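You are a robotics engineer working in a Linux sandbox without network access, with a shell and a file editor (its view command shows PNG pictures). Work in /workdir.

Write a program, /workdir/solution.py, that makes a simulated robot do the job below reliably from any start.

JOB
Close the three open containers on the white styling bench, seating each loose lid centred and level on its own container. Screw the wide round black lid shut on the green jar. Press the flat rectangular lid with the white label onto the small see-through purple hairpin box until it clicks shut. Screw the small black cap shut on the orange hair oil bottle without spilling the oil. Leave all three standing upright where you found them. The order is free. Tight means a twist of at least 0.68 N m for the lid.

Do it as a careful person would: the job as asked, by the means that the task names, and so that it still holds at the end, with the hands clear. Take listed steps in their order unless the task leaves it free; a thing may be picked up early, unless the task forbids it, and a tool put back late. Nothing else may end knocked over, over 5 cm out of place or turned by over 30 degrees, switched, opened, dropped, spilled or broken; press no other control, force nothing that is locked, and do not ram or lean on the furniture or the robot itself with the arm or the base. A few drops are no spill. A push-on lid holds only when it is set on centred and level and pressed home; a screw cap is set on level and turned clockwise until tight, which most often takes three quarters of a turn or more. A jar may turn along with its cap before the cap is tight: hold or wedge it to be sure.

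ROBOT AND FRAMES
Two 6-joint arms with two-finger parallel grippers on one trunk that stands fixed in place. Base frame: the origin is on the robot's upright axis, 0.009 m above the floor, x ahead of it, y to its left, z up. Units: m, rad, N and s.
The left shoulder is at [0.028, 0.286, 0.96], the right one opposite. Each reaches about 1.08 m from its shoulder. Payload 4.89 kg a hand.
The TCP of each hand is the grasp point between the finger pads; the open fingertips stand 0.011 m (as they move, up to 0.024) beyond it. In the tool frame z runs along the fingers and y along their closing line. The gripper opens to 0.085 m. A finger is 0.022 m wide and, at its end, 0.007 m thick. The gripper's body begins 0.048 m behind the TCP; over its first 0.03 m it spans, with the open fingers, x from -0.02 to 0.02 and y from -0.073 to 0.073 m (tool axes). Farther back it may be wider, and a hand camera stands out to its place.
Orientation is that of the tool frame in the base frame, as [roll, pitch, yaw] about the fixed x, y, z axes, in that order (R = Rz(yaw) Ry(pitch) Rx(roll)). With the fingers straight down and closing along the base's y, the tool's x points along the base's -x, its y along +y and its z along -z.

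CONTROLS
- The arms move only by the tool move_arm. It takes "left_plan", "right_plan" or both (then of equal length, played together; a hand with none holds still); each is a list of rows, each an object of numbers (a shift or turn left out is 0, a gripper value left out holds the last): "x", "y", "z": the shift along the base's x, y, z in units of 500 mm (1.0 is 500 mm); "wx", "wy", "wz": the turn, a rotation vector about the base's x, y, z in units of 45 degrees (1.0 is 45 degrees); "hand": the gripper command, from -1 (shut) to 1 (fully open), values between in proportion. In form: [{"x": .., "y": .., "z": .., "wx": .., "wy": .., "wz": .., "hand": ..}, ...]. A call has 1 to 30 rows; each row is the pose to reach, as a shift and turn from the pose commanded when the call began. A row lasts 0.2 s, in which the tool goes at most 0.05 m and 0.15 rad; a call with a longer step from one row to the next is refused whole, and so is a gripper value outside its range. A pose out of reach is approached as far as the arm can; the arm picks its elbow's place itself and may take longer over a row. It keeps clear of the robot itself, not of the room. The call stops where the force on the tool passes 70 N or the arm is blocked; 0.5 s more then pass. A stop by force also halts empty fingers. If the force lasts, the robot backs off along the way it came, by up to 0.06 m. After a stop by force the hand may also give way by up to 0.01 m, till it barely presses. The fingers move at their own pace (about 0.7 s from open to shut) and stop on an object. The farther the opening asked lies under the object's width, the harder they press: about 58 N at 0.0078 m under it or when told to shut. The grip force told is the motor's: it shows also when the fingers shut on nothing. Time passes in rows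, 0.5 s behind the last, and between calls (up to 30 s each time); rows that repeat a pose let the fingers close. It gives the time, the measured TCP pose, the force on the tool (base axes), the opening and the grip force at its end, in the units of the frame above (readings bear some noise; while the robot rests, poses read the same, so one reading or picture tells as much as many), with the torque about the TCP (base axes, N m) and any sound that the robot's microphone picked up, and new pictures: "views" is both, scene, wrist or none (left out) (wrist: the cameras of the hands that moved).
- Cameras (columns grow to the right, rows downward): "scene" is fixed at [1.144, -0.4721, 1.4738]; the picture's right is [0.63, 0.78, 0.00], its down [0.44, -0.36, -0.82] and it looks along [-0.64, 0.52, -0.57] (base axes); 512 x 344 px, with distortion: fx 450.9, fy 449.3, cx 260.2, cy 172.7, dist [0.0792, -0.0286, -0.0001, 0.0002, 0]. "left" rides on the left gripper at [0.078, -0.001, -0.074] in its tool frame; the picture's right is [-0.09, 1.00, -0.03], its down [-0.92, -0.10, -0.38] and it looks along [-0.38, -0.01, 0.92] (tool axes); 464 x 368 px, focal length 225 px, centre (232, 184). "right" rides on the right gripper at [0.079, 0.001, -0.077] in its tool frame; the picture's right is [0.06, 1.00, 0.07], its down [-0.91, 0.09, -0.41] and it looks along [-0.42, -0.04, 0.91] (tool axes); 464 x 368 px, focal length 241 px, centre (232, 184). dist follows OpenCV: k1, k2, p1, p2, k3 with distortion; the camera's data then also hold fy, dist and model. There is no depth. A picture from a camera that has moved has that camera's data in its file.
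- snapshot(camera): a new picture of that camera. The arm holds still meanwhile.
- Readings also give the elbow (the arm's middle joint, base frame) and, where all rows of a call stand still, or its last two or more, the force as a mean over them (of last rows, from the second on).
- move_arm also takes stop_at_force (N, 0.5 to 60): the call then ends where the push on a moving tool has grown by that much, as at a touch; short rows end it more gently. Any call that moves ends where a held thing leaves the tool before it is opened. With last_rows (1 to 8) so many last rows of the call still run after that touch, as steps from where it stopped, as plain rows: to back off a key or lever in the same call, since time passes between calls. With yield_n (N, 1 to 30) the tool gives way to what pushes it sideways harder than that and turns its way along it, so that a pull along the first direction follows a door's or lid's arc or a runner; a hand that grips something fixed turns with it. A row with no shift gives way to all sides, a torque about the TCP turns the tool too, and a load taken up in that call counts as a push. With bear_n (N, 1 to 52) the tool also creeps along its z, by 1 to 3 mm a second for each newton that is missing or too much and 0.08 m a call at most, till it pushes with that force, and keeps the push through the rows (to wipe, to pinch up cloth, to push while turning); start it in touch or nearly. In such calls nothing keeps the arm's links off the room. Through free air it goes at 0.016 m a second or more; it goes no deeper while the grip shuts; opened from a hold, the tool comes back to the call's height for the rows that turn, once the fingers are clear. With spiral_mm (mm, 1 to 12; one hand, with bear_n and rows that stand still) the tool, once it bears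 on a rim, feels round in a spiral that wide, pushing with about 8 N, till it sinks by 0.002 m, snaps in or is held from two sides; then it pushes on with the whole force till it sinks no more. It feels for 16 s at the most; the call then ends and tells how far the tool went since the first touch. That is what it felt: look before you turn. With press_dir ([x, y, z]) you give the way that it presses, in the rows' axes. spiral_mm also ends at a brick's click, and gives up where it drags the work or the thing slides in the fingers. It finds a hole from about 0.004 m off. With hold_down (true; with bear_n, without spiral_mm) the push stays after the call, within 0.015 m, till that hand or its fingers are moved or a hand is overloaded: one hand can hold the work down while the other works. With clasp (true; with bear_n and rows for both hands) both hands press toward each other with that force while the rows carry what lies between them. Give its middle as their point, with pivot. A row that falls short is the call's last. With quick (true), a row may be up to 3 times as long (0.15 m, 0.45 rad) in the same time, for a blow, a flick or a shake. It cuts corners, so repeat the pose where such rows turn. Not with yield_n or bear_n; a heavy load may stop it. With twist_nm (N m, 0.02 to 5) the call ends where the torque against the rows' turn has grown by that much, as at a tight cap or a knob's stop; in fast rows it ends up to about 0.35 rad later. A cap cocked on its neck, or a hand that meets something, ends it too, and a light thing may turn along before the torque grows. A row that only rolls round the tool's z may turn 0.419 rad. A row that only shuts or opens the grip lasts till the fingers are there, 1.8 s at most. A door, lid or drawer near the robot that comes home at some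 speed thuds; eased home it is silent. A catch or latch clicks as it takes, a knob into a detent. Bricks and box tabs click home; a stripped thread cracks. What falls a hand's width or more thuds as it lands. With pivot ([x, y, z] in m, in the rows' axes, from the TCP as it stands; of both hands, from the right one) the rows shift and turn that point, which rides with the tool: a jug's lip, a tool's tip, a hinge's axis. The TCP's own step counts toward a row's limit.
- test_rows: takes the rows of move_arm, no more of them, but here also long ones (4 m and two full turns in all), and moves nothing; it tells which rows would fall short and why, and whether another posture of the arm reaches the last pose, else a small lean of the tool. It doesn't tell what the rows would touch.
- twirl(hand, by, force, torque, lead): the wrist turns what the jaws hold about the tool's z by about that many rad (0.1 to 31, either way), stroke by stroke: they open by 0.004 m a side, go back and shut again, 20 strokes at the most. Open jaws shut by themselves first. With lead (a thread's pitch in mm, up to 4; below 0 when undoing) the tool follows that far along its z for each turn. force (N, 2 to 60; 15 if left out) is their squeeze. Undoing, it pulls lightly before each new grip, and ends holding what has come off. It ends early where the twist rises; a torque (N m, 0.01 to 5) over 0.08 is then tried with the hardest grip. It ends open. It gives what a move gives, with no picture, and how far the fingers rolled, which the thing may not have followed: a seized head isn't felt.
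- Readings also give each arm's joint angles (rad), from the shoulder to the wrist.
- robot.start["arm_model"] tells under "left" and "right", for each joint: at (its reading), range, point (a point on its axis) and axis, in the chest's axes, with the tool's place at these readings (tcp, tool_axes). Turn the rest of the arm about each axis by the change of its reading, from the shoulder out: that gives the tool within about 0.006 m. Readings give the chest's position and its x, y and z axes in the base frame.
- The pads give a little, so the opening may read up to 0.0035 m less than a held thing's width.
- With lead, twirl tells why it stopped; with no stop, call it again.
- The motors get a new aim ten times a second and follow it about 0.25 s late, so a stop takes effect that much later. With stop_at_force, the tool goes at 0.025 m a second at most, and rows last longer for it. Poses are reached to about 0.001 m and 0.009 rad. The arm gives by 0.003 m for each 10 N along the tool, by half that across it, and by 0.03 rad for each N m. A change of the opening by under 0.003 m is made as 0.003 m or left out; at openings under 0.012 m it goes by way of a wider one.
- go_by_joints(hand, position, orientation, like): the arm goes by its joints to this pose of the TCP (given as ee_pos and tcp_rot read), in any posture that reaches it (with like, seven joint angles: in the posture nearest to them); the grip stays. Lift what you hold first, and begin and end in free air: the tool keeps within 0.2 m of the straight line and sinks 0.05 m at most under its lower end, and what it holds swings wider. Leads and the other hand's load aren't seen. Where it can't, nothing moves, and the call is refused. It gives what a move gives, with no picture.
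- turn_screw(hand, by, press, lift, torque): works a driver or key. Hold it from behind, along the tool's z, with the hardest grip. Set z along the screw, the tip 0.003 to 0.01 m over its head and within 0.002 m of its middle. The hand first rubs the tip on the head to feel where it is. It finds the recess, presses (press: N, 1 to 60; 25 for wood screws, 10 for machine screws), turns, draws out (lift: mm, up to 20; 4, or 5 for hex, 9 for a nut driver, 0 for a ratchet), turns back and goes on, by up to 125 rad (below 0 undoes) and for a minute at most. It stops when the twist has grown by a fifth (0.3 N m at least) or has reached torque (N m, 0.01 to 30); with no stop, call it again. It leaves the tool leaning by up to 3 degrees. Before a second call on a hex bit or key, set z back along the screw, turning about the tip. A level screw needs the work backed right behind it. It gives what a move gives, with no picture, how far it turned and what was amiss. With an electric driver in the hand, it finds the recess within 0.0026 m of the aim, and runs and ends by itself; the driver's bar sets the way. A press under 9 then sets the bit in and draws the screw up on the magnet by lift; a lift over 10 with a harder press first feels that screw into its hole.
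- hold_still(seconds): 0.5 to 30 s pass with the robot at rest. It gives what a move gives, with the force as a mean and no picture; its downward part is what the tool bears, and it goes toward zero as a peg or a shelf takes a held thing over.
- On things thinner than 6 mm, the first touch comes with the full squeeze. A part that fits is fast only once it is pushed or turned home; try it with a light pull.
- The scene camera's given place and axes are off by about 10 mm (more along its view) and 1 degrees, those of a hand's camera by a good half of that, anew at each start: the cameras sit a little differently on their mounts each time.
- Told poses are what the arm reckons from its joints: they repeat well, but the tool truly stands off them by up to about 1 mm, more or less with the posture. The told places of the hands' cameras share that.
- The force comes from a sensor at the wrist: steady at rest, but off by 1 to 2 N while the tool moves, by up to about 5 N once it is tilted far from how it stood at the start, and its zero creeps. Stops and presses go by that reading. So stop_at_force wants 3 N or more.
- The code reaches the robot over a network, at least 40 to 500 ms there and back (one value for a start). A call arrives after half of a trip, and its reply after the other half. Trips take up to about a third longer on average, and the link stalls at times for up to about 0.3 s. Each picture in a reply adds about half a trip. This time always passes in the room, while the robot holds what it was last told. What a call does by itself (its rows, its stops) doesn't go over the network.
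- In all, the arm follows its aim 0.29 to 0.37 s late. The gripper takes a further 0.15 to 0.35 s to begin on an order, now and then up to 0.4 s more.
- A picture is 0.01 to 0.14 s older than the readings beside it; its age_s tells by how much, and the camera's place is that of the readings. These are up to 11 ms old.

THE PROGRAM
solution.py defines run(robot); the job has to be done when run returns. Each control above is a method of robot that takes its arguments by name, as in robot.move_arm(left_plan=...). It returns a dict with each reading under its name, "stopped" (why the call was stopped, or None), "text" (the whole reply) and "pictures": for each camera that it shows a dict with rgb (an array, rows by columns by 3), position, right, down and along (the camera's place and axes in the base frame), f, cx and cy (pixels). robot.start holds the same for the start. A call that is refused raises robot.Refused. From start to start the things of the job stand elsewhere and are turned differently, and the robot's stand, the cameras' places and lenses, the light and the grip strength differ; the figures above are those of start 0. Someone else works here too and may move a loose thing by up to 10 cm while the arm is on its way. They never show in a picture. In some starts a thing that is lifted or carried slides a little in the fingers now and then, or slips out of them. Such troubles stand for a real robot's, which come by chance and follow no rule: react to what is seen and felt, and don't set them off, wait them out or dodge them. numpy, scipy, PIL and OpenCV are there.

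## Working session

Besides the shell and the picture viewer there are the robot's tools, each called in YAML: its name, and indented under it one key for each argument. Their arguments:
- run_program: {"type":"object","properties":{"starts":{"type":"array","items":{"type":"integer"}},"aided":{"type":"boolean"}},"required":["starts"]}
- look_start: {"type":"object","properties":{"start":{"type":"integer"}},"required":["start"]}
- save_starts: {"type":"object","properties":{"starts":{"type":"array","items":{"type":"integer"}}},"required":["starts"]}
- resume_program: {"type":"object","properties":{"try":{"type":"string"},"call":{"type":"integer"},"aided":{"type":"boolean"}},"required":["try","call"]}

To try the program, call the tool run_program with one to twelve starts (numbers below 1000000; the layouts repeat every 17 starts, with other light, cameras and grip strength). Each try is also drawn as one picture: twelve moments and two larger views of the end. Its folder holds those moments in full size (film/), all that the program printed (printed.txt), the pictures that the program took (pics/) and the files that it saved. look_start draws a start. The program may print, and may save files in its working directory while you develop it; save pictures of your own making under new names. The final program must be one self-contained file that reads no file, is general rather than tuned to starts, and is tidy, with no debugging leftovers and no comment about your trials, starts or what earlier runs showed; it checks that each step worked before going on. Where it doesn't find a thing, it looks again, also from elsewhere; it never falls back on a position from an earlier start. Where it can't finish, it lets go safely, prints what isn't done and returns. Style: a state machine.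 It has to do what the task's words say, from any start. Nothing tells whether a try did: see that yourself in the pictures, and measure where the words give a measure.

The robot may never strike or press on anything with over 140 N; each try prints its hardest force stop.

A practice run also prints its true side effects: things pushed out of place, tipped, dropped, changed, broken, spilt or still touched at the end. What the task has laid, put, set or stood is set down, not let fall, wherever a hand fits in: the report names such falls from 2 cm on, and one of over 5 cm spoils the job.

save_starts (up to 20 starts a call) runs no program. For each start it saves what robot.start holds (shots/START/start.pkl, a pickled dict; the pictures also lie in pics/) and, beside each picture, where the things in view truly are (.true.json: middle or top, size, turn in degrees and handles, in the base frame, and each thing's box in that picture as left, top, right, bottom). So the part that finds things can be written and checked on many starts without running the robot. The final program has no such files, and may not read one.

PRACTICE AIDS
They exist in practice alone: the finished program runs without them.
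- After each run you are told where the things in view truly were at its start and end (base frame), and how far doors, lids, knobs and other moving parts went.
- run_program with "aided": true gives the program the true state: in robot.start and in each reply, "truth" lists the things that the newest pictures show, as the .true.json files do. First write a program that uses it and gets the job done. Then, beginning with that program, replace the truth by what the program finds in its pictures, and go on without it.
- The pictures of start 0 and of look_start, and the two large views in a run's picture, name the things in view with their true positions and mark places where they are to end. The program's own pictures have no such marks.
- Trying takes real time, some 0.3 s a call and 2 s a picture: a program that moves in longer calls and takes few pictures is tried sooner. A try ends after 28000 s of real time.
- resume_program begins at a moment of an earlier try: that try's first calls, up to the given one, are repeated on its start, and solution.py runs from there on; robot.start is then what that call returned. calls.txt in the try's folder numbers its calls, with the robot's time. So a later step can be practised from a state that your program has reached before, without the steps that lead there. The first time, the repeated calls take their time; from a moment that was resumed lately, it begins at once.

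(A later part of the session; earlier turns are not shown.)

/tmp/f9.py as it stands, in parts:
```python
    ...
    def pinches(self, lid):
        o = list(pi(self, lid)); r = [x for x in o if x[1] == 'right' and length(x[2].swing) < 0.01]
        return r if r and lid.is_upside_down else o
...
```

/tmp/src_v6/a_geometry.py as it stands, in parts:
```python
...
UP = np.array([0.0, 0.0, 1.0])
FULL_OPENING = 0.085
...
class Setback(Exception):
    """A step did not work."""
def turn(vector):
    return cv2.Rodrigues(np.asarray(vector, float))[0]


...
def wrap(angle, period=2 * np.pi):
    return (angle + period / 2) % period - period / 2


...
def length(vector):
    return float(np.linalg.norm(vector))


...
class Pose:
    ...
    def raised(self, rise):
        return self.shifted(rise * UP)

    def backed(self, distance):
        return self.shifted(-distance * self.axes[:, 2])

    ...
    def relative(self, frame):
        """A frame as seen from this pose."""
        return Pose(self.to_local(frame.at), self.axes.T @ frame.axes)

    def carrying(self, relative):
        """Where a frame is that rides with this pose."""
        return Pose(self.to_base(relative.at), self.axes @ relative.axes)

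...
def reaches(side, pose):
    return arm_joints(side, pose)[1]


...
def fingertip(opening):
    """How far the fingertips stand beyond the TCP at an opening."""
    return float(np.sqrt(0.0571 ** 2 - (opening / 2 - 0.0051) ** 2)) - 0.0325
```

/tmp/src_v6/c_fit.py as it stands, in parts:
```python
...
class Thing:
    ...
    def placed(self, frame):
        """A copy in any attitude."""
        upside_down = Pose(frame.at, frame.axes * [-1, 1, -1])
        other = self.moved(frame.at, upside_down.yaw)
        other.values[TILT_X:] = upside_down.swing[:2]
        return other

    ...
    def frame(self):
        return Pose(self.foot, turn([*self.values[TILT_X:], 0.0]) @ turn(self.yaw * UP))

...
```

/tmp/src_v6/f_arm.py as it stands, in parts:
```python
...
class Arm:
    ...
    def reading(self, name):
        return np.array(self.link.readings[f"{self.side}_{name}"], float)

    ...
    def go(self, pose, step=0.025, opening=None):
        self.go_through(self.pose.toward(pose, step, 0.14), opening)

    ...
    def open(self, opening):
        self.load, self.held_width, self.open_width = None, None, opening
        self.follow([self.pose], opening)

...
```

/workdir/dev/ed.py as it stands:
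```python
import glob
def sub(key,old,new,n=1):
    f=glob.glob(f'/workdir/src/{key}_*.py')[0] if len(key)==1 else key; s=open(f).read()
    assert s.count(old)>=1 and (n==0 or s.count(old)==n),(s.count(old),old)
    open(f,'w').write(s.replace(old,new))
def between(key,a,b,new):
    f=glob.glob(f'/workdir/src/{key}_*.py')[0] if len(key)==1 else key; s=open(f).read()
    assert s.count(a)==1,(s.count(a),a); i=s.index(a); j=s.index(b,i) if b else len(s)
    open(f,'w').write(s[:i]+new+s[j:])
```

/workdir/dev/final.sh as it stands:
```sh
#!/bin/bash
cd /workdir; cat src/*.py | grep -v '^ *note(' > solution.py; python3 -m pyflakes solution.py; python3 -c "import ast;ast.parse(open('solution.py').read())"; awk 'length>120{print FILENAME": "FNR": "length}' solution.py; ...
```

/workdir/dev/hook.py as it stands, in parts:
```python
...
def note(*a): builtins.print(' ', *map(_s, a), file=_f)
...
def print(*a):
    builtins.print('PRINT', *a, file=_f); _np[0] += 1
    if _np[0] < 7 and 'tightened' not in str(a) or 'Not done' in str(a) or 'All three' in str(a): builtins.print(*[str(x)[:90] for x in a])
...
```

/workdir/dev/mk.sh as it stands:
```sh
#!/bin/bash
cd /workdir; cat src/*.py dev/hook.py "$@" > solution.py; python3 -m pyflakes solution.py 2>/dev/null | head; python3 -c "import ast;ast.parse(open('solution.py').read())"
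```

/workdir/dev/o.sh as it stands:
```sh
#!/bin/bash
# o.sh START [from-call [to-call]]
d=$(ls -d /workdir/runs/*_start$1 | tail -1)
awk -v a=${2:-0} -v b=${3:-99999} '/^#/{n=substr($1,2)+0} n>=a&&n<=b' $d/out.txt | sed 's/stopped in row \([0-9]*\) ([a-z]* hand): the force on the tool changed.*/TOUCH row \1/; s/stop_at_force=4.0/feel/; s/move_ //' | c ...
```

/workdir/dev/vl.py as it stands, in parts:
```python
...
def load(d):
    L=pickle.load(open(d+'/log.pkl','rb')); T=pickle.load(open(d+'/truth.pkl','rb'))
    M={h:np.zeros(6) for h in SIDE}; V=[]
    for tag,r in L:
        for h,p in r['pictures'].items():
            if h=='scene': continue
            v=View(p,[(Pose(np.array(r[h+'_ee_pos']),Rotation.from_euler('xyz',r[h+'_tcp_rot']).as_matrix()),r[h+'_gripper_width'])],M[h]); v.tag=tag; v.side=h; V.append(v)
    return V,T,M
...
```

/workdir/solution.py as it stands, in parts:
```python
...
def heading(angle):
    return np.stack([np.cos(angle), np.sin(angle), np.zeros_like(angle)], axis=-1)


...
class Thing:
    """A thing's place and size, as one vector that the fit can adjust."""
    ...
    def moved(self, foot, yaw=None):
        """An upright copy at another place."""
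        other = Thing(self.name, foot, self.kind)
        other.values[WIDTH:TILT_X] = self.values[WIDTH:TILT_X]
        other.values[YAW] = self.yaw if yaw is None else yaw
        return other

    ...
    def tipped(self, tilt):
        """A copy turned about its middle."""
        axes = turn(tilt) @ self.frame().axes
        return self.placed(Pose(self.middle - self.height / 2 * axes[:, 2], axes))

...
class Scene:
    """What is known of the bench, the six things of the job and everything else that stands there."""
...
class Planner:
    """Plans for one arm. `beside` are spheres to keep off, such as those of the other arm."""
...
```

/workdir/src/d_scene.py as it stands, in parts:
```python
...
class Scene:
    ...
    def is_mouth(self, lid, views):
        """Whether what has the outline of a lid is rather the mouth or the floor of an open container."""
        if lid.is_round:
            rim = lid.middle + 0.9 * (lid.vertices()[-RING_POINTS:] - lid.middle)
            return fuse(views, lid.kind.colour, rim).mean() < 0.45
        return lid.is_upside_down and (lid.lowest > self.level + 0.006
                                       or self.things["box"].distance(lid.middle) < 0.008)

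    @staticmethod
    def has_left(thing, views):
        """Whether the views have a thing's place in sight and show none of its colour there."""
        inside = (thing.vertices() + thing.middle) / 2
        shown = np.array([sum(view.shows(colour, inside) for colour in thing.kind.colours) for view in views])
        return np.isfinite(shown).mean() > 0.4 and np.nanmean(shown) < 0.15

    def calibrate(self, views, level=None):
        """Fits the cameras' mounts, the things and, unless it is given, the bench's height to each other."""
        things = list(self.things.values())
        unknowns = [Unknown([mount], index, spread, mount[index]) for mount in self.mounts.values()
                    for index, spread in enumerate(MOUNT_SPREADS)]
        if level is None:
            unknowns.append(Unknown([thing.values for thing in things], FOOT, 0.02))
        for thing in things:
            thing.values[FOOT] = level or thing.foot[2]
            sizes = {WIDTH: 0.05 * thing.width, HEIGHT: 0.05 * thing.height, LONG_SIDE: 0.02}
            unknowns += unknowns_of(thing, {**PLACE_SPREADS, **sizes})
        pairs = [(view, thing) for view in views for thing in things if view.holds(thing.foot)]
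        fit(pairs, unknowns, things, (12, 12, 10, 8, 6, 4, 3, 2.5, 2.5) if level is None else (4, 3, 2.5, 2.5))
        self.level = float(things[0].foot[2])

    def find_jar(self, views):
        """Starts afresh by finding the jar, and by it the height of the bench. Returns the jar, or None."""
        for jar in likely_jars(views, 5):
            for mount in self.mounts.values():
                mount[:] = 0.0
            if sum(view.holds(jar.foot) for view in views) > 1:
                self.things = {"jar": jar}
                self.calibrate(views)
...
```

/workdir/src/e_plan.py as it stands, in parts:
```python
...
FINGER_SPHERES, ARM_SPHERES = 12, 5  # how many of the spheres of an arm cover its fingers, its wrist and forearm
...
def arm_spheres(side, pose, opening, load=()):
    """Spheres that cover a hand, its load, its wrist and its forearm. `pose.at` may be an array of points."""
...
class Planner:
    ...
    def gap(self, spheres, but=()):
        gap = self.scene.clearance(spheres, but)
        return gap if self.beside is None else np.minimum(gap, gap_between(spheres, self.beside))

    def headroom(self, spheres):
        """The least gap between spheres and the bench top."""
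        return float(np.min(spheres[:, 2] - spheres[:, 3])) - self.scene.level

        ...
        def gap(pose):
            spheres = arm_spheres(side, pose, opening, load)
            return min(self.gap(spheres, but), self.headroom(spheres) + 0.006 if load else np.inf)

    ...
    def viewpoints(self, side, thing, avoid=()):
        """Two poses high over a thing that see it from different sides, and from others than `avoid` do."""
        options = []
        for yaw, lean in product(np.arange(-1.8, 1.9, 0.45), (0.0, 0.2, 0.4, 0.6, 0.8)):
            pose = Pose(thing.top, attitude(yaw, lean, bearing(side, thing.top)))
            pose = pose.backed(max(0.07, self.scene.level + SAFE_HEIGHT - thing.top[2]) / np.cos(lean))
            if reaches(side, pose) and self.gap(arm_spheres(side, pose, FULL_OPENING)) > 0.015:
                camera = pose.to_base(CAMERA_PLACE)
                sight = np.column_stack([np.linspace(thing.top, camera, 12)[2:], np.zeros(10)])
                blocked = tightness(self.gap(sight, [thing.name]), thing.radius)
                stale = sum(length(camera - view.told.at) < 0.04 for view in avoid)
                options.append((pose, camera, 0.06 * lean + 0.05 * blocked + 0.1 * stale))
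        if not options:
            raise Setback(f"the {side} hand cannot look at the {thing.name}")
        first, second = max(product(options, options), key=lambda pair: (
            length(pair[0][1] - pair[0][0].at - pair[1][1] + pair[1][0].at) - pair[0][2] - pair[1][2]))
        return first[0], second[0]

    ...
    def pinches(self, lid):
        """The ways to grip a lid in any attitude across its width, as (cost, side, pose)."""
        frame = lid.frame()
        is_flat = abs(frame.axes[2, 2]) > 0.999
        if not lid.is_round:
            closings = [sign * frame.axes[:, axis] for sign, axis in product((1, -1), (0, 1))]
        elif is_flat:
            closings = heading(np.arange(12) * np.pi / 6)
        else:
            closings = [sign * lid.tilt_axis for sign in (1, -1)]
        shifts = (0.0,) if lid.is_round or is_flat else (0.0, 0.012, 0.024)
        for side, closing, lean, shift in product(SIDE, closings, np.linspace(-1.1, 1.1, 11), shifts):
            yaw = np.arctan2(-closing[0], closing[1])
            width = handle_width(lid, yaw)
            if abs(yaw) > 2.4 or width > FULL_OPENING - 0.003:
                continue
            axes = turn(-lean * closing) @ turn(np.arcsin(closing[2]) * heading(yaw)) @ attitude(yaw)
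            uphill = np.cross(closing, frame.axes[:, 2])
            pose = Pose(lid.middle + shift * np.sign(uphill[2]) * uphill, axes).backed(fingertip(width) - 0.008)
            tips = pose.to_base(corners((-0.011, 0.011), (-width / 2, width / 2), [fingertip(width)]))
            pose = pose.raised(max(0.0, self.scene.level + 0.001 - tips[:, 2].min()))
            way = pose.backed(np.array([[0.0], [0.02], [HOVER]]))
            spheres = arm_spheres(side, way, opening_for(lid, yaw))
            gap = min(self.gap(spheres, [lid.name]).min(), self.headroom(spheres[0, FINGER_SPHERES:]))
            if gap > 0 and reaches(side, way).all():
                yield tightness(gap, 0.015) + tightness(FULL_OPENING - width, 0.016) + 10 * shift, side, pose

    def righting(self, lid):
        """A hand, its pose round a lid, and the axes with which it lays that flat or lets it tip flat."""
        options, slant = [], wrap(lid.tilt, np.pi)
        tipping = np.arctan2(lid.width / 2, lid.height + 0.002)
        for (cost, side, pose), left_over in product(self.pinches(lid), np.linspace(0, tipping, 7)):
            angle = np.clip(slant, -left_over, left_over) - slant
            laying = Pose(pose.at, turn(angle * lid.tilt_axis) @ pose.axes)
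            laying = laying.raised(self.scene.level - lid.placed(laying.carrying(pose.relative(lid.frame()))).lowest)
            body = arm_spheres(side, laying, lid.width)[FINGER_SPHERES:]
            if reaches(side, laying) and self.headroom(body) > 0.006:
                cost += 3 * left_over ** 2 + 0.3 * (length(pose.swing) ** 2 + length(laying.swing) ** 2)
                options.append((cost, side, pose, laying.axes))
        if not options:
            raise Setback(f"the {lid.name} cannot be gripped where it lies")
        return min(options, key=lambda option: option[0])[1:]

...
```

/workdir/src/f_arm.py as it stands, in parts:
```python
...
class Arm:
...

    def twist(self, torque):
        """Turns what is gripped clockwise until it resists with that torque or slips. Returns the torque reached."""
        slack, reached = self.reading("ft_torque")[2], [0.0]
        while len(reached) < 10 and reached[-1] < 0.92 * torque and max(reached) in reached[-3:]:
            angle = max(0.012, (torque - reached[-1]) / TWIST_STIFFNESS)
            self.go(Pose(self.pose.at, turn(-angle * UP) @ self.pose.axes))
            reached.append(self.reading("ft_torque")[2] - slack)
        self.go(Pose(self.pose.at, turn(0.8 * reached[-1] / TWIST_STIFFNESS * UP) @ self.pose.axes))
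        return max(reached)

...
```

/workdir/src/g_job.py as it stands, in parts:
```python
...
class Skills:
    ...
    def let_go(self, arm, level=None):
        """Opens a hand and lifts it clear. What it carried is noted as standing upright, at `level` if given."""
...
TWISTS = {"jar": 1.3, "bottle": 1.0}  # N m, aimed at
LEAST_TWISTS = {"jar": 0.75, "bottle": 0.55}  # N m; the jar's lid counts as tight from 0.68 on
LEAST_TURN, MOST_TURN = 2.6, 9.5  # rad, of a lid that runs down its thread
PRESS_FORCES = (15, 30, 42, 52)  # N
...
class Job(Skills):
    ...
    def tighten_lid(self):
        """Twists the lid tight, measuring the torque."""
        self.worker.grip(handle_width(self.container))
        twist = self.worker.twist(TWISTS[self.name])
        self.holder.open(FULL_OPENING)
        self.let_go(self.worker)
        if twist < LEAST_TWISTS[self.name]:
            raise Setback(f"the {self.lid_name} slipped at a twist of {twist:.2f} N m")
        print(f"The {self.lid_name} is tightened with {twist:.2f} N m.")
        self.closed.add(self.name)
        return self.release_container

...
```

```bash
cd /workdir && python3 - <<'E'
import sys; sys.path.insert(0,'dev')
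from ed import *
between('f','    def twist(self, torque):','            angle = max(0.012','''    def twist(self, torque, enough):
        """Turns what is gripped clockwise until it resists with that torque, or slips at one that is `enough`.

        Returns the highest torque reached.
        """
        slack, reached = self.reading("ft_torque")[2], [0.0]
        while len(reached) < 30 and reached[-1] < 0.92 * torque:
            if max(reached) > max(enough, *reached[-3:]):
                break
''')
sub('g','''LEAST_TWISTS = {"jar": 0.75, "bottle": 0.55}  # N m; the jar's lid counts as tight from 0.68 on
''','''LEAST_TWIST = 0.75  # N m; a lid counts as tight from 0.68 on
''')
sub('g','''        twist = self.worker.twist(TWISTS[self.name])
        self.holder.open(FULL_OPENING)
        self.let_go(self.worker)
        if twist < LEAST_TWISTS[self.name]:
''','''        before = self.worker.pose
        twist = self.worker.twist(TWISTS[self.name], 1.1 * LEAST_TWIST)
        self.holder.open(FULL_OPENING)
        if self.name == "bottle":  # being slim, it turns along in the holding hand
            self.worker.go(before)
        self.let_go(self.worker)
        if twist < LEAST_TWIST:
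''')
sub('e','''        is_flat = abs(frame.axes[2, 2]) > 0.999
        if not lid.is_round:''','''        if not lid.is_round:''')
sub('e','''        elif is_flat:''','''        elif lid.is_flat:''')
sub('e','''        shifts = (0.0,) if lid.is_round or is_flat else (0.0, 0.012, 0.024)
''','''        shifts = (0.0,) if lid.is_round else (0.0, -0.02, 0.02) if lid.is_flat else (0.0, 0.012, 0.024)
''')
sub('e','''            uphill = np.cross(closing, frame.axes[:, 2])
            pose = Pose(lid.middle + shift * np.sign(uphill[2]) * uphill, axes).backed(fingertip(width) - 0.008)
''','''            uphill = max((sign * np.cross(closing, frame.axes[:, 2]) for sign in (1, -1)), key=lambda way: way[2])
            pose = Pose(lid.middle + shift * uphill, axes).backed(fingertip(width) - 0.008)
''')
sub('e','''0.016) + 10 * shift, side, pose''','''0.016) + 10 * abs(shift), side, pose''')
between('e','    def righting(self, lid):','        if not options:\n            raise Setback(f"the {lid.name} cannot be gripped','''    @staticmethod
    def levelling_turns(lid, closing):
        """Turns after which a gripped lid lies flat, or tips flat by itself. A flat box lid may be turned over."""
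        slant = wrap(lid.tilt, np.pi)
        for left_over in np.linspace(0, np.arctan2(lid.width / 2, lid.height + 0.002), 9):
            yield turn((np.clip(slant, -left_over, left_over) - slant) * lid.tilt_axis)
            if lid.is_flat and not lid.is_round:
                for spin, sense in product(np.arange(8) * np.pi / 4, (1, -1)):
                    yield turn(spin * UP) @ turn(sense * (np.pi - left_over) * closing)

    def righting(self, lid):
        """A hand, its pose round a lid, and the axes with which it sets that down, face up if it can."""
        options = []
        for cost, side, pose in self.pinches(lid):
            layings = [Pose(pose.at, change @ pose.axes) for change in self.levelling_turns(lid, pose.axes[:, 1])]
            for laying in (laying for laying in layings if laying.axes[2, 2] < 0 and abs(laying.yaw) < 2.4):
                laid = lid.placed(laying.carrying(pose.relative(lid.frame())))
                low = laying.raised(self.scene.level - laid.lowest)
                if reaches(side, low) and self.headroom(arm_spheres(side, low, lid.width)[FINGER_SPHERES:]) > 0.006:
                    slants = 3 * wrap(laid.tilt, np.pi) ** 2 + 0.3 * (length(pose.swing) ** 2 + length(low.swing) ** 2)
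                    options.append((cost + slants + 10 * laid.is_upside_down, side, pose, low.axes))
''')
E
grep -n "is_upside_down =\|tilt_axis\b.*=\|def tilt\|tilt = prop" src/c_fit.py; sed -n '/^class Thing/,/def moved/p' src/c_fit.py
```

```text
54:    tilt = property(lambda self: length(self.values[TILT_X:]))
55:    tilt_axis = property(lambda self: heading(np.arctan2(self.values[TILT_Y], self.values[TILT_X])))
56:    is_upside_down = property(lambda self: self.tilt > np.pi / 2)
class Thing:
    """A thing's place and size, as one vector that the fit can adjust."""

    def __init__(self, name, foot, kind=None):
        self.name, self.kind = name, kind or KINDS[name]
        self.values = np.array([*foot, self.kind.width, self.kind.height, 0.0, self.kind.long_side, 0.0, 0.0])

    foot = property(lambda self: self.values[:3].copy())
    top = property(lambda self: self.foot + self.height * UP)
    middle = property(lambda self: self.frame().to_base(self.height / 2 * UP))
    lowest = property(lambda self: float(self.vertices()[:, 2].min()))
    width = property(lambda self: float(self.values[WIDTH]))
    height = property(lambda self: float(self.values[HEIGHT]))
    yaw = property(lambda self: float(self.values[YAW]))
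    tilt = property(lambda self: length(self.values[TILT_X:]))
    tilt_axis = property(lambda self: heading(np.arctan2(self.values[TILT_Y], self.values[TILT_X])))
    is_upside_down = property(lambda self: self.tilt > np.pi / 2)
    is_round = property(lambda self: not self.kind.long_side)
    radius = property(lambda self: self.width / 2 * float(np.hypot(1.0, self.values[LONG_SIDE])))

    def moved(self, foot, yaw=None):
```

```bash
cd /workdir && python3 - <<'E'
import sys; sys.path.insert(0,'dev')
from ed import *
sub('c','''    is_upside_down = property(lambda self: self.tilt > np.pi / 2)
''','''    is_flat = property(lambda self: abs(wrap(self.tilt, np.pi)) < 0.045)
    is_upside_down = property(lambda self: self.tilt > np.pi / 2)
''')
sub('e','''            if lid.is_flat and not lid.is_round:''','''            if lid.is_flat and lid.is_upside_down and not lid.is_round:''')
sub('e','''A flat box lid may be turned over.''','''The box lid may be turned over.''')
E
dev/final.sh 2>/dev/null; cat > /tmp/t2.py <<'E'
import sys,time,pickle; sys.path.insert(0,'/workdir')
from solution import *
import solution
for run,foot in (('035_start215',(0.79,-0.23)),('034_start208',(0.76,-0.2)),('034_start205',(0.82,-0.42))):
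    level,at,yaw,span,vox,room=pickle.load(open(f'/workdir/runs/{run}/scene.pkl','rb'))
    sc=Scene(); sc.level=level; sc.edge=Pose(at,turn(yaw*UP)); sc.edge_yaw=yaw; sc.edge_span=span; sc.voxels=vox; sc.room=room.astype(float)
    for y in np.arange(0,np.pi,0.5):
        lid=Thing('box lid',[*foot,level]); lid=lid.moved(lid.foot,y); lid=lid.tipped(np.pi*heading(y))
        t=time.time(); side,pose,lay=Planner(sc).righting(lid); L=Pose(pose.at,lay)
        laid=lid.placed(L.carrying(pose.relative(lid.frame())))
        print(run,round(y,1),side,f'{time.time()-t:.1f}s pick yaw {pose.yaw:.2f} lean {length(pose.swing):.2f} camz {pose.axes[2,0]:.1f} | lay yaw {L.yaw:.2f} lean {length(L.swing):.2f} z {np.round(lay[:,2],1)} tilt {np.degrees(laid.tilt):.0f}')
E
python3 /tmp/t2.py
```

```text
1882 solution.py
035_start215 0.0 right 0.4s pick yaw 0.00 lean 0.66 camz -0.6 | lay yaw 1.57 lean 1.19 z [-0.  -0.9 -0.4] tilt 74
035_start215 0.5 right 0.5s pick yaw 0.50 lean 0.66 camz -0.6 | lay yaw -1.07 lean 1.35 z [-0.5  0.9 -0.2] tilt 65
035_start215 1.0 right 0.5s pick yaw 1.00 lean 0.66 camz -0.6 | lay yaw -1.36 lean 1.35 z [-0.2  1.  -0.2] tilt 65
035_start215 1.5 right 0.5s pick yaw 1.50 lean 0.66 camz -0.6 | lay yaw 1.50 lean 1.35 z [-0.1 -1.  -0.2] tilt 65
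035_start215 2.0 right 0.5s pick yaw -1.14 lean 0.66 camz -0.6 | lay yaw -1.14 lean 1.35 z [-0.4  0.9 -0.2] tilt 65
035_start215 2.5 right 0.4s pick yaw -0.64 lean 0.66 camz -0.6 | lay yaw -1.43 lean 1.19 z [-0.1  0.9 -0.4] tilt 74
035_start215 3.0 right 0.5s pick yaw -0.14 lean 0.66 camz -0.6 | lay yaw 1.43 lean 1.35 z [-0.1 -1.  -0.2] tilt 65
034_start208 0.0 right 0.5s pick yaw 0.00 lean 0.66 camz -0.6 | lay yaw 1.57 lean 1.35 z [-0.  -1.  -0.2] tilt 65
034_start208 0.5 right 0.5s pick yaw 0.50 lean 0.66 camz -0.6 | lay yaw -1.07 lean 1.35 z [-0.5  0.9 -0.2] tilt 65
034_start208 1.0 right 0.5s pick yaw 1.00 lean 0.66 camz -0.6 | lay yaw -1.36 lean 1.35 z [-0.2  1.  -0.2] tilt 65
034_start208 1.5 left 0.6s pick yaw 1.50 lean 1.10 camz 0.9 | lay yaw -1.64 lean 0.91 z [-0.1 -0.8 -0.6] tilt 65
034_start208 2.0 right 0.6s pick yaw -1.14 lean 0.66 camz -0.6 | lay yaw -1.14 lean 1.35 z [-0.4  0.9 -0.2] tilt 65
034_start208 2.5 right 0.5s pick yaw -0.64 lean 0.66 camz -0.6 | lay yaw 1.71 lean 1.19 z [ 0.1 -0.9 -0.4] tilt 74
034_start208 3.0 right 0.6s pick yaw -0.14 lean 0.66 camz -0.6 | lay yaw 1.43 lean 1.35 z [-0.1 -1.  -0.2] tilt 65
034_start205 0.0 right 0.3s pick yaw -1.57 lean 0.66 camz -0.6 | lay yaw -1.57 lean 1.19 z [ 0.   0.9 -0.4] tilt 74
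034_start205 0.5 right 0.4s pick yaw -1.07 lean 0.66 camz -0.6 | lay yaw 1.29 lean 1.19 z [-0.3 -0.9 -0.4] tilt 74
034_start205 1.0 right 0.3s pick yaw -2.14 lean 0.66 camz -0.6 | lay yaw -1.36 lean 1.35 z [-0.2  1.  -0.2] tilt 65
034_start205 1.5 right 0.4s pick yaw 1.50 lean 1.10 camz 0.9 | lay yaw 1.50 lean 0.91 z [ 0.1  0.8 -0.6] tilt 65
034_start205 2.0 right 0.4s pick yaw 2.00 lean 1.10 camz 0.9 | lay yaw 2.00 lean 0.91 z [-0.3  0.7 -0.6] tilt 65
034_start205 2.5 right 0.3s pick yaw -0.64 lean 0.66 camz -0.6 | lay yaw -1.43 lean 1.35 z [-0.1  1.  -0.2] tilt 65
034_start205 3.0 right 0.3s pick yaw -1.71 lean 0.66 camz -0.6 | lay yaw -1.71 lean 1.19 z [ 0.1  0.9 -0.4] tilt 74
```

```bash
cd /workdir && python3 - <<'E'
import sys; sys.path.insert(0,'dev')
from ed import *
between('e','                if reaches(side, low) and self.headroom(arm_spheres(side, low','        if not options:\n            raise Setback(f"the {lid.name} cannot be gripped','''                body = arm_spheres(side, low, lid.width)[FINGER_SPHERES:]
                if reaches(side, low) and self.headroom(body) > 0.006:
                    slants = 3 * wrap(laid.tilt, np.pi) ** 2 + 0.3 * (length(pose.swing) ** 2 + length(low.swing) ** 2)
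                    faults = 10 * laid.is_upside_down + 10 * (self.gap(body, [lid.name]) < 0.01)
                    options.append((cost + slants + faults, side, pose, low.axes))
''')
E
dev/final.sh 2>/dev/null; python3 /tmp/t2.py | cut -c1-130 | head -14
cat > /tmp/f9.py <<'E'
DEV_ONLY = ['box']
def DEV_INIT(p):
    job = p.job; sv = job.survey
    def survey():
        nxt = sv()
        t = job.things['box lid']; job.things['box lid'] = t.tipped(np.pi * heading(t.yaw)); note('INJECT flip')
        return nxt
    job.survey = survey
E
dev/mk.sh dev/inj.py /tmp/f9.py
```

```text
1884 solution.py
035_start215 0.0 right 0.5s pick yaw 0.00 lean 0.66 camz -0.6 | lay yaw 2.36 lean 1.19 z [ 0.7 -0.7 -0.4] tilt 74
035_start215 0.5 right 0.5s pick yaw 0.50 lean 0.66 camz -0.6 | lay yaw -1.07 lean 1.35 z [-0.5  0.9 -0.2] tilt 65
035_start215 1.0 right 0.5s pick yaw 1.00 lean 0.66 camz -0.6 | lay yaw -1.36 lean 1.35 z [-0.2  1.  -0.2] tilt 65
035_start215 1.5 right 0.6s pick yaw -1.64 lean 1.10 camz 0.9 | lay yaw -1.64 lean 0.91 z [-0.1 -0.8 -0.6] tilt 65
035_start215 2.0 right 0.6s pick yaw -1.14 lean 0.66 camz -0.6 | lay yaw -1.14 lean 1.35 z [-0.4  0.9 -0.2] tilt 65
035_start215 2.5 right 0.5s pick yaw -0.64 lean 0.66 camz -0.6 | lay yaw -1.43 lean 1.19 z [-0.1  0.9 -0.4] tilt 74
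035_start215 3.0 right 0.6s pick yaw -0.14 lean 0.66 camz -0.6 | lay yaw -0.93 lean 1.35 z [-0.6  0.8 -0.2] tilt 65
034_start208 0.0 right 0.7s pick yaw 0.00 lean 0.66 camz -0.6 | lay yaw 1.57 lean 1.35 z [-0.  -1.  -0.2] tilt 65
034_start208 0.5 right 0.7s pick yaw 0.50 lean 0.66 camz -0.6 | lay yaw 1.29 lean 1.19 z [-0.3 -0.9 -0.4] tilt 74
034_start208 1.0 right 0.6s pick yaw -2.14 lean 1.10 camz 0.9 | lay yaw -1.36 lean 0.91 z [ 0.2 -0.8 -0.6] tilt 65
034_start208 1.5 left 0.7s pick yaw 1.50 lean 1.10 camz 0.9 | lay yaw -1.64 lean 0.91 z [-0.1 -0.8 -0.6] tilt 65
034_start208 2.0 right 0.7s pick yaw 2.00 lean 1.10 camz 0.9 | lay yaw -1.14 lean 0.91 z [ 0.3 -0.7 -0.6] tilt 65
034_start208 2.5 right 0.5s pick yaw -0.64 lean 0.66 camz -0.6 | lay yaw 1.71 lean 1.19 z [ 0.1 -0.9 -0.4] tilt 74
034_start208 3.0 right 0.7s pick yaw -0.14 lean 0.66 camz -0.6 | lay yaw 1.43 lean 1.35 z [-0.1 -1.  -0.2] tilt 65
```

run_program:
  starts: [215,208,211,204]
  aided: true

```text
start 215: the program ran to its end; ended at 294 s after 120 calls; force stops 0; side effects: none; picture: runs/037_start215/film.png
truly, at the start (base frame, m): hair clay jar middle [0.891, -0.06, 0.813], turned -149.0 degrees; hairpin box middle [0.859, -0.252, 0.807], turned 79.0 degrees; hair oil bottle middle [0.904, 0.05, 0.85], turned -96.0 degrees; hairpin box lid middle [0.749, -0.242, 0.791], turned -124.0 degrees; lid middle [0.761, -0.095, 0.795], turned -87.0 degrees; hairpin middle [0.847, -0.249, 0.792], turned 82.0 degrees; hairpin middle [0.858, -0.252, 0.792], turned 78.0 degrees; brush pot middle [0.758, 0.041, 0.859], turned 64.0 degrees; hairpin middle [0.87, -0.254, 0.792], turned 74.0 degrees; lid middle [0.762, 0.165, 0.797], turned -78.0 degrees
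truly, at the end (base frame, m): hair clay jar middle [0.891, -0.06, 0.813], turned -149.0 degrees; hairpin box middle [0.858, -0.253, 0.807], turned 78.0 degrees; hair oil bottle middle [0.904, 0.05, 0.85], turned -96.0 degrees
truly, parts that move: teal straightener arm turns from -6 (shut) to 0 (open) degrees: -6 at the start, -6 to -6 on the way, -6 at the end; teal straightener switch turns from -10 (shut) to 10 (open) degrees: -10 at the start, -10 to -10 on the way, -10 at the end; curling tong lever turns from 0 (shut) to 22 (open) degrees: -0 at the start, -0 to -0 on the way, -0 at the end; curling tong switch turns from -10 (shut) to 10 (open) degrees: -10 at the start, -10 to -10 on the way, -10 at the end; brush drawer slides from 0 (shut) to 394 (open) mm: 0 at the start, 0 to 0 on the way, 0 at the end; purple clip jaw turns from 0 (shut) to 32 (open) degrees: -0 at the start, -0 to -0 on the way, -0 at the end; orange clip jaw turns from 0 (shut) to 32 (open) degrees: -0 at the start, -0 to -0 on the way, -0 at the end; teal clip jaw turns from 0 (shut) to 32 (open) degrees: -0 at the start, -0 to -0 on the way, -0 at the end
Not done: the jar is not closed; the bottle is not closed.

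start 208: the program ran to its end; ended at 368 s after 144 calls; force stops 0; side effects: none; picture: runs/037_start208/film.png
truly, at the start (base frame, m): hair clay jar middle [0.877, -0.011, 0.945], turned -177.0 degrees; hairpin box middle [0.85, -0.232, 0.937], turned 162.0 degrees; hair oil bottle middle [0.757, -0.062, 0.987], turned -86.0 degrees; hairpin box lid middle [0.742, -0.175, 0.918], turned -101.0 degrees; brush pot middle [0.81, -0.412, 0.992], turned 34.0 degrees
truly, at the end (base frame, m): hair clay jar middle [0.877, -0.011, 0.945], turned -177.0 degrees; hairpin box middle [0.847, -0.232, 0.937], turned 162.0 degrees; hair oil bottle middle [0.757, -0.062, 0.987], turned -86.0 degrees; brush pot middle [0.81, -0.412, 0.992], turned 34.0 degrees; lid middle [0.826, 0.282, 0.926], turned -33.0 degrees
truly, parts that move: purple clip jaw turns from 0 (shut) to 32 (open) degrees: -0 at the start, -0 to -0 on the way, -0 at the end; teal clip jaw turns from 0 (shut) to 32 (open) degrees: -0 at the start, -0 to -0 on the way, -0 at the end; teal straightener arm turns from -6 (shut) to 0 (open) degrees: -6 at the start, -6 to -6 on the way, -6 at the end; teal straightener switch turns from -10 (shut) to 10 (open) degrees: -10 at the start, -10 to -10 on the way, -10 at the end; curling tong lever turns from 0 (shut) to 22 (open) degrees: -0 at the start, -0 to -0 on the way, -0 at the end; curling tong switch turns from -10 (shut) to 10 (open) degrees: -10 at the start, -10 to -10 on the way, -10 at the end; brush drawer slides from 0 (shut) to 401 (open) mm: 0 at the start, 0 to 0 on the way, 0 at the end; orange clip jaw turns from 0 (shut) to 32 (open) degrees: -0 at the start, -0 to -0 on the way, -0 at the end
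Not done: the jar is not closed; the bottle is not closed.

start 211: the program ran to its end; ended at 274 s after 122 calls; force stops 0; side effects: none; picture: runs/037_start211/film.png
truly, at the start (base frame, m): hair clay jar middle [0.861, -0.101, 0.767], turned -72.0 degrees; hairpin box middle [0.721, -0.388, 0.761], turned -50.0 degrees; hair oil bottle middle [0.72, 0.077, 0.801], turned 80.0 degrees; hairpin middle [0.713, -0.395, 0.747], turned -55.0 degrees; hairpin middle [0.721, -0.388, 0.747], turned -51.0 degrees; hairpin middle [0.729, -0.381, 0.747], turned -47.0 degrees; hairpin box lid middle [0.784, -0.262, 0.745], turned -74.0 degrees; brush pot middle [0.75, -0.627, 0.809], turned 116.0 degrees; lid middle [0.766, -0.033, 0.749], turned -107.0 degrees
truly, at the end (base frame, m): hair clay jar middle [0.861, -0.101, 0.767], turned -72.0 degrees; hairpin box middle [0.72, -0.388, 0.761], turned -50.0 degrees; hair oil bottle middle [0.72, 0.077, 0.801], turned 80.0 degrees; hairpin box lid middle [0.72, -0.388, 0.783], turned -51.0 degrees; brush pot middle [0.75, -0.627, 0.809], turned 116.0 degrees
truly, parts that move: teal straightener switch turns from -10 (shut) to 10 (open) degrees: -10 at the start, -10 to -10 on the way, -10 at the end; teal straightener arm turns from -6 (shut) to 0 (open) degrees: -6 at the start, -6 to -6 on the way, -6 at the end; curling tong switch turns from -10 (shut) to 10 (open) degrees: -10 at the start, -10 to -10 on the way, -10 at the end; curling tong lever turns from 0 (shut) to 22 (open) degrees: -0 at the start, -0 to -0 on the way, -0 at the end; brush drawer slides from 0 (shut) to 368 (open) mm: 0 at the start, 0 to 0 on the way, 0 at the end; purple clip jaw turns from 0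 (shut) to 32 (open) degrees: -0 at the start, -0 to -0 on the way, -0 at the end; teal clip jaw turns from 0 (shut) to 32 (open) degrees: -0 at the start, -0 to -0 on the way, -0 at the end; orange clip jaw turns from 0 (shut) to 32 (open) degrees: -0 at the start, -0 to -0 on the way, -0 at the end
Not done: the jar is not closed; the bottle is not closed.

start 204: the program ran to its end; ended at 292 s after 122 calls; force stops 0; side effects: none; picture: runs/037_start204/film.png
truly, at the start (base frame, m): hair clay jar middle [0.84, -0.009, 0.895], turned 30.0 degrees; hairpin box middle [0.685, -0.252, 0.888], turned -82.0 degrees; hair oil bottle middle [0.768, 0.126, 0.936], turned -57.0 degrees; hairpin middle [0.674, -0.253, 0.871], turned -87.0 degrees; hairpin middle [0.685, -0.252, 0.871], turned -83.0 degrees; hairpin middle [0.697, -0.25, 0.871], turned -79.0 degrees; lid middle [0.702, 0.268, 0.877], turned -88.0 degrees; hairpin box lid middle [0.747, -0.125, 0.87], turned -40.0 degrees; brush pot middle [0.812, 0.334, 0.937], turned -43.0 degrees; lid middle [0.736, 0.022, 0.874], turned -65.0 degrees
truly, at the end (base frame, m): hair clay jar middle [0.84, -0.009, 0.895], turned 30.0 degrees; hairpin box middle [0.685, -0.251, 0.888], turned -82.0 degrees; hair oil bottle middle [0.768, 0.126, 0.936], turned -57.0 degrees; hairpin box lid middle [0.685, -0.251, 0.914], turned -83.0 degrees; lid middle [0.702, 0.268, 0.877], turned -88.0 degrees; brush pot middle [0.812, 0.334, 0.937], turned -43.0 degrees; hairpin middle [0.672, -0.252, 0.871], turned -85.0 degrees
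truly, parts that move: purple clip jaw turns from 0 (shut) to 32 (open) degrees: -0 at the start, -0 to -0 on the way, -0 at the end; teal clip jaw turns from 0 (shut) to 32 (open) degrees: -0 at the start, -0 to -0 on the way, -0 at the end; teal straightener arm turns from -6 (shut) to 0 (open) degrees: -6 at the start, -6 to -6 on the way, -6 at the end; curling tong lever turns from 0 (shut) to 22 (open) degrees: -0 at the start, -0 to -0 on the way, -0 at the end; teal straightener switch turns from -10 (shut) to 10 (open) degrees: -10 at the start, -10 to -10 on the way, -10 at the end; curling tong switch turns from -10 (shut) to 10 (open) degrees: -10 at the start, -10 to -10 on the way, -10 at the end; orange clip jaw turns from 0 (shut) to 32 (open) degrees: -0 at the start, -0 to -0 on the way, -0 at the end; roller drawer slides from 0 (shut) to 403 (open) mm: 0 at the start, 0 to 0 on the way, 0 at the end
Not done: the jar is not closed; the bottle is not closed.
```

```bash
cd /workdir && for s in 215 208 211 204; do echo == $s; dev/o.sh $s 50 | grep -E "heard|found|PRINT|TOUCH" | cut -c1-140 | head -11; done
```

```text
== 215
#56 r n24 feel t=133 p(770.1 -349.9 842.9) yaw-79 l75.8 F(-1.2 0.5 2.4) Tz-0.12 w49.7 g38 TOUCH row 12
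  found box lid (768.9 -343.5 789.4) -79.01 180.00
#76 r n24 feel t=195 p(770.2 -350.2 842.0) yaw-79 l75.6 F(-1.5 0.6 3.1) Tz-0.14 w49.7 g38 TOUCH row 13
  found box lid (767.1 -331.7 789.4) -79.23 0.00
#100 r n8 feel t=257 p(766.5 -332.2 805.2) yaw101 l0.2 F(-0.1 0.6 1.4) Tz-0.01 w65.1 g0 TOUCH row 7
#109 r n12 feel t=271 p(858.4 -253.1 849.8) yaw79 l0.4 F(0.0 0.9 1.7) Tz-0.01 w49.7 g39 TOUCH row 7
#115 r n9 feel t=282 p(858.9 -251.2 858.8) yaw79 l0.4 F(0.4 0.6 2.2) Tz-0.01 w0.0 g83 TOUCH row 7
#117 r n5 bear_n=30 press_dir=[0, 0, -1] t=286 p(859.7 -251.2 857.1) yaw79 l0.5 F(-2.3 0.7 29.4) Tz-0.03 w0.0 g82 heard: snap
PRINT Not done: the jar is not closed; the bottle is not closed.
== 208
#60 r n24 feel t=129 p(740.3 -199.0 960.9) yaw-57 l52.5 F(-2.3 2.9 0.5) Tz0.13 w50.9 g26 TOUCH row 10
  found box lid (734.3 -190.1 916.4) -56.44 180.00
#97 l n30 feel t=263 p(788.3 214.6 935.8) yaw-0 l0.2 F(0.9 0.2 0.7) Tz0.01 w50.9 g26 TOUCH row 26
  found box lid (764.1 214.6 916.4) 179.95 0.00
#124 r n8 feel t=330 p(761.2 214.7 934.3) yaw-0 l23.1 F(-0.6 0.7 1.8) Tz-0.03 w65.4 g0 TOUCH row 7
#131 r n12 feel t=344 p(843.6 -229.8 989.0) yaw-17 l27.6 F(-0.8 0.6 1.9) Tz-0.01 w50.9 g27 TOUCH row 6
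#139 r n10 feel t=357 p(839.5 -228.9 995.2) yaw-17 l27.8 F(-1.3 0.7 2.7) Tz-0.02 w0.0 g44 TOUCH row 4
#141 r n5 bear_n=30 press_dir=[0, 0, -1] t=360 p(840.8 -229.6 993.1) yaw-18 l28.7 F(-0.4 -1.1 30.1) Tz0.00 w0.0 g44 heard: snap
PRINT Not done: the jar is not closed; the bottle is not closed.
== 211
#59 r n24 feel t=130 p(784.8 -244.9 781.9) yaw105 l50.9 F(1.0 0.8 0.7) Tz0.06 w46.4 g20 TOUCH row 12
  found box lid (785.9 -250.6 743.6) -74.52 180.00
#77 r n25 feel t=182 p(785.1 -230.5 781.7) yaw105 l51.4 F(1.0 0.8 2.1) Tz0.09 w46.4 g21 TOUCH row 12
  found box lid (786.1 -236.2 743.6) -74.60 0.00
#102 r n7 feel t=241 p(786.6 -236.6 760.4) yaw-74 l0.1 F(0.3 -0.4 0.1) Tz0.00 w62.4 g0 TOUCH row 6
#111 r n12 feel t=254 p(719.7 -387.9 803.1) yaw-51 l0.3 F(0.0 0.0 0.6) Tz-0.01 w46.4 g22 TOUCH row 6
#117 r n9 feel t=264 p(720.5 -388.7 810.8) yaw-51 l0.3 F(-0.1 -0.5 0.2) Tz-0.01 w0.0 g41 TOUCH row 6
#119 r n5 bear_n=30 press_dir=[0, 0, -1] t=268 p(721.5 -388.6 809.1) yaw-51 l0.6 F(-4.1 1.4 29.6) Tz-0.01 w0.0 g41 heard: snap
PRINT Not done: the jar is not closed; the bottle is not closed.
== 204
#59 r n24 feel t=138 p(710.0 -80.1 927.4) yaw-41 l67.2 F(5.0 1.6 2.6) Tz0.53 w50.8 g18 TOUCH row 13
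  found box lid (718.0 -86.2 868.2) 139.66 180.00
#77 r n24 feel t=193 p(695.6 -80.0 921.9) yaw-40 l76.8 F(5.0 1.5 2.5) Tz0.52 w50.8 g18 TOUCH row 12
  found box lid (695.2 -79.0 868.2) -40.40 0.00
#103 r n8 feel t=257 p(696.5 -79.7 883.2) yaw-40 l0.6 F(-0.5 -0.3 1.6) Tz0.01 w66.0 g0 TOUCH row 7
#110 r n12 feel t=269 p(684.4 -252.0 932.9) yaw-82 l0.5 F(-0.2 0.2 1.6) Tz0.00 w50.8 g19 TOUCH row 6
#117 r n9 feel t=281 p(686.6 -251.9 942.4) yaw-83 l0.5 F(0.4 0.3 1.6) Tz0.00 w0.0 g29 TOUCH row 6
#119 r n5 bear_n=30 press_dir=[0, 0, -1] t=285 p(687.3 -251.9 940.9) yaw-83 l0.2 F(-2.4 0.2 29.1) Tz0.00 w0.0 g28 heard: snap
PRINT Not done: the jar is not closed; the bottle is not closed.
```

View /workdir/runs/037_start211/film.png

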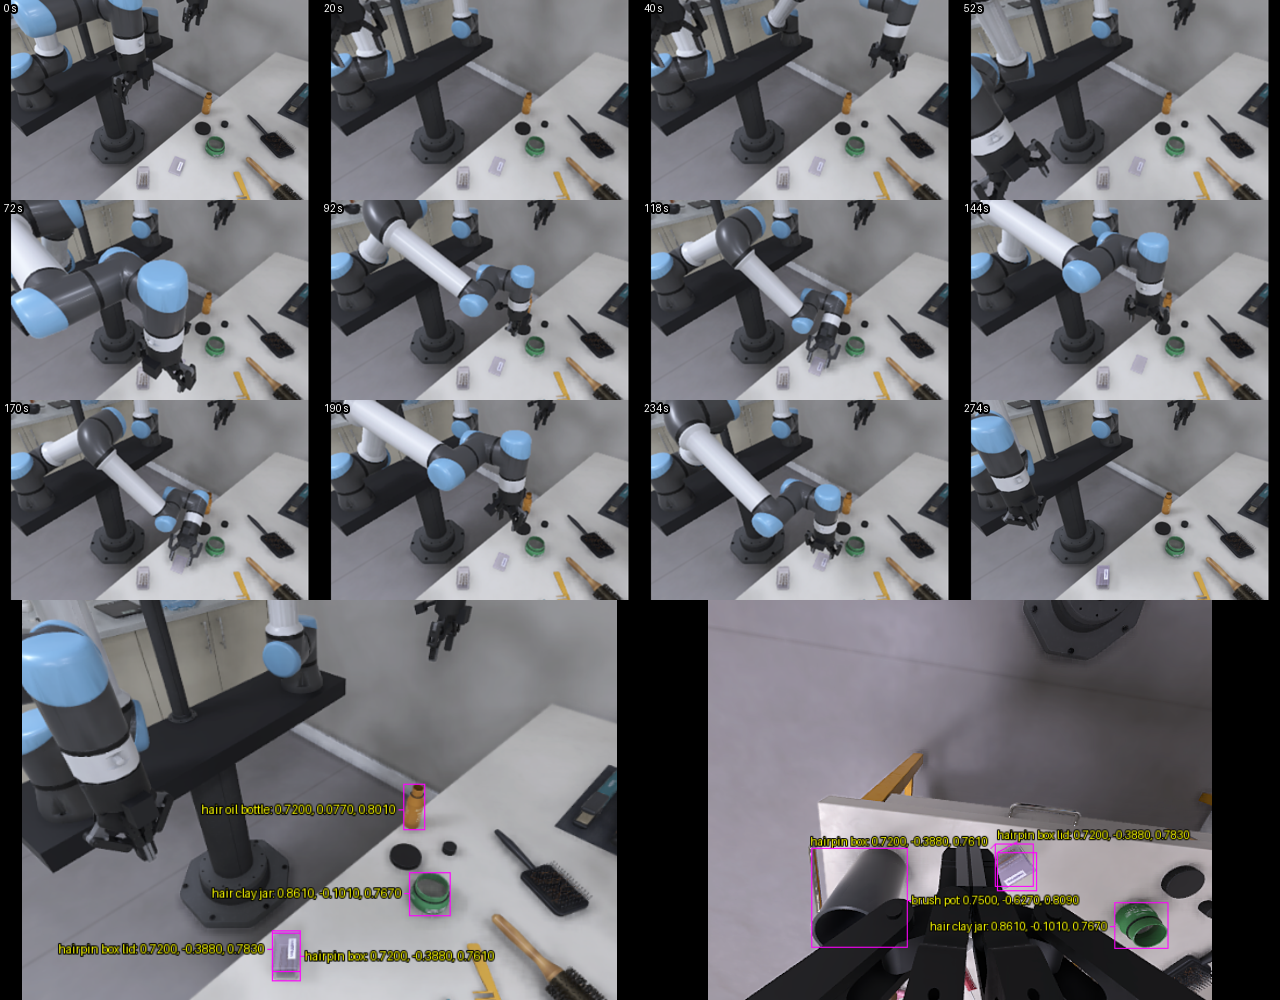

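```bash
cd /workdir && cp -r src /tmp/src_v7 && dev/final.sh 2>/dev/null; grep -n "note\b\|pickle\|truth\|DEV_" solution.py; python3 - <<'E'
import ast,re,collections
s=open('/workdir/solution.py').read()
w=collections.Counter(re.findall(r'[A-Za-z_]\w*',s))
t=ast.parse(s)
names={n.name for n in ast.walk(t) if isinstance(n,(ast.FunctionDef,ast.ClassDef))}|{n.id for n in ast.walk(t) if isinstance(n,ast.Name)}
print([n for n in names if w[n]==1])
E
```

```text
1884 solution.py
['Exception', 'getattr', 'super']
```

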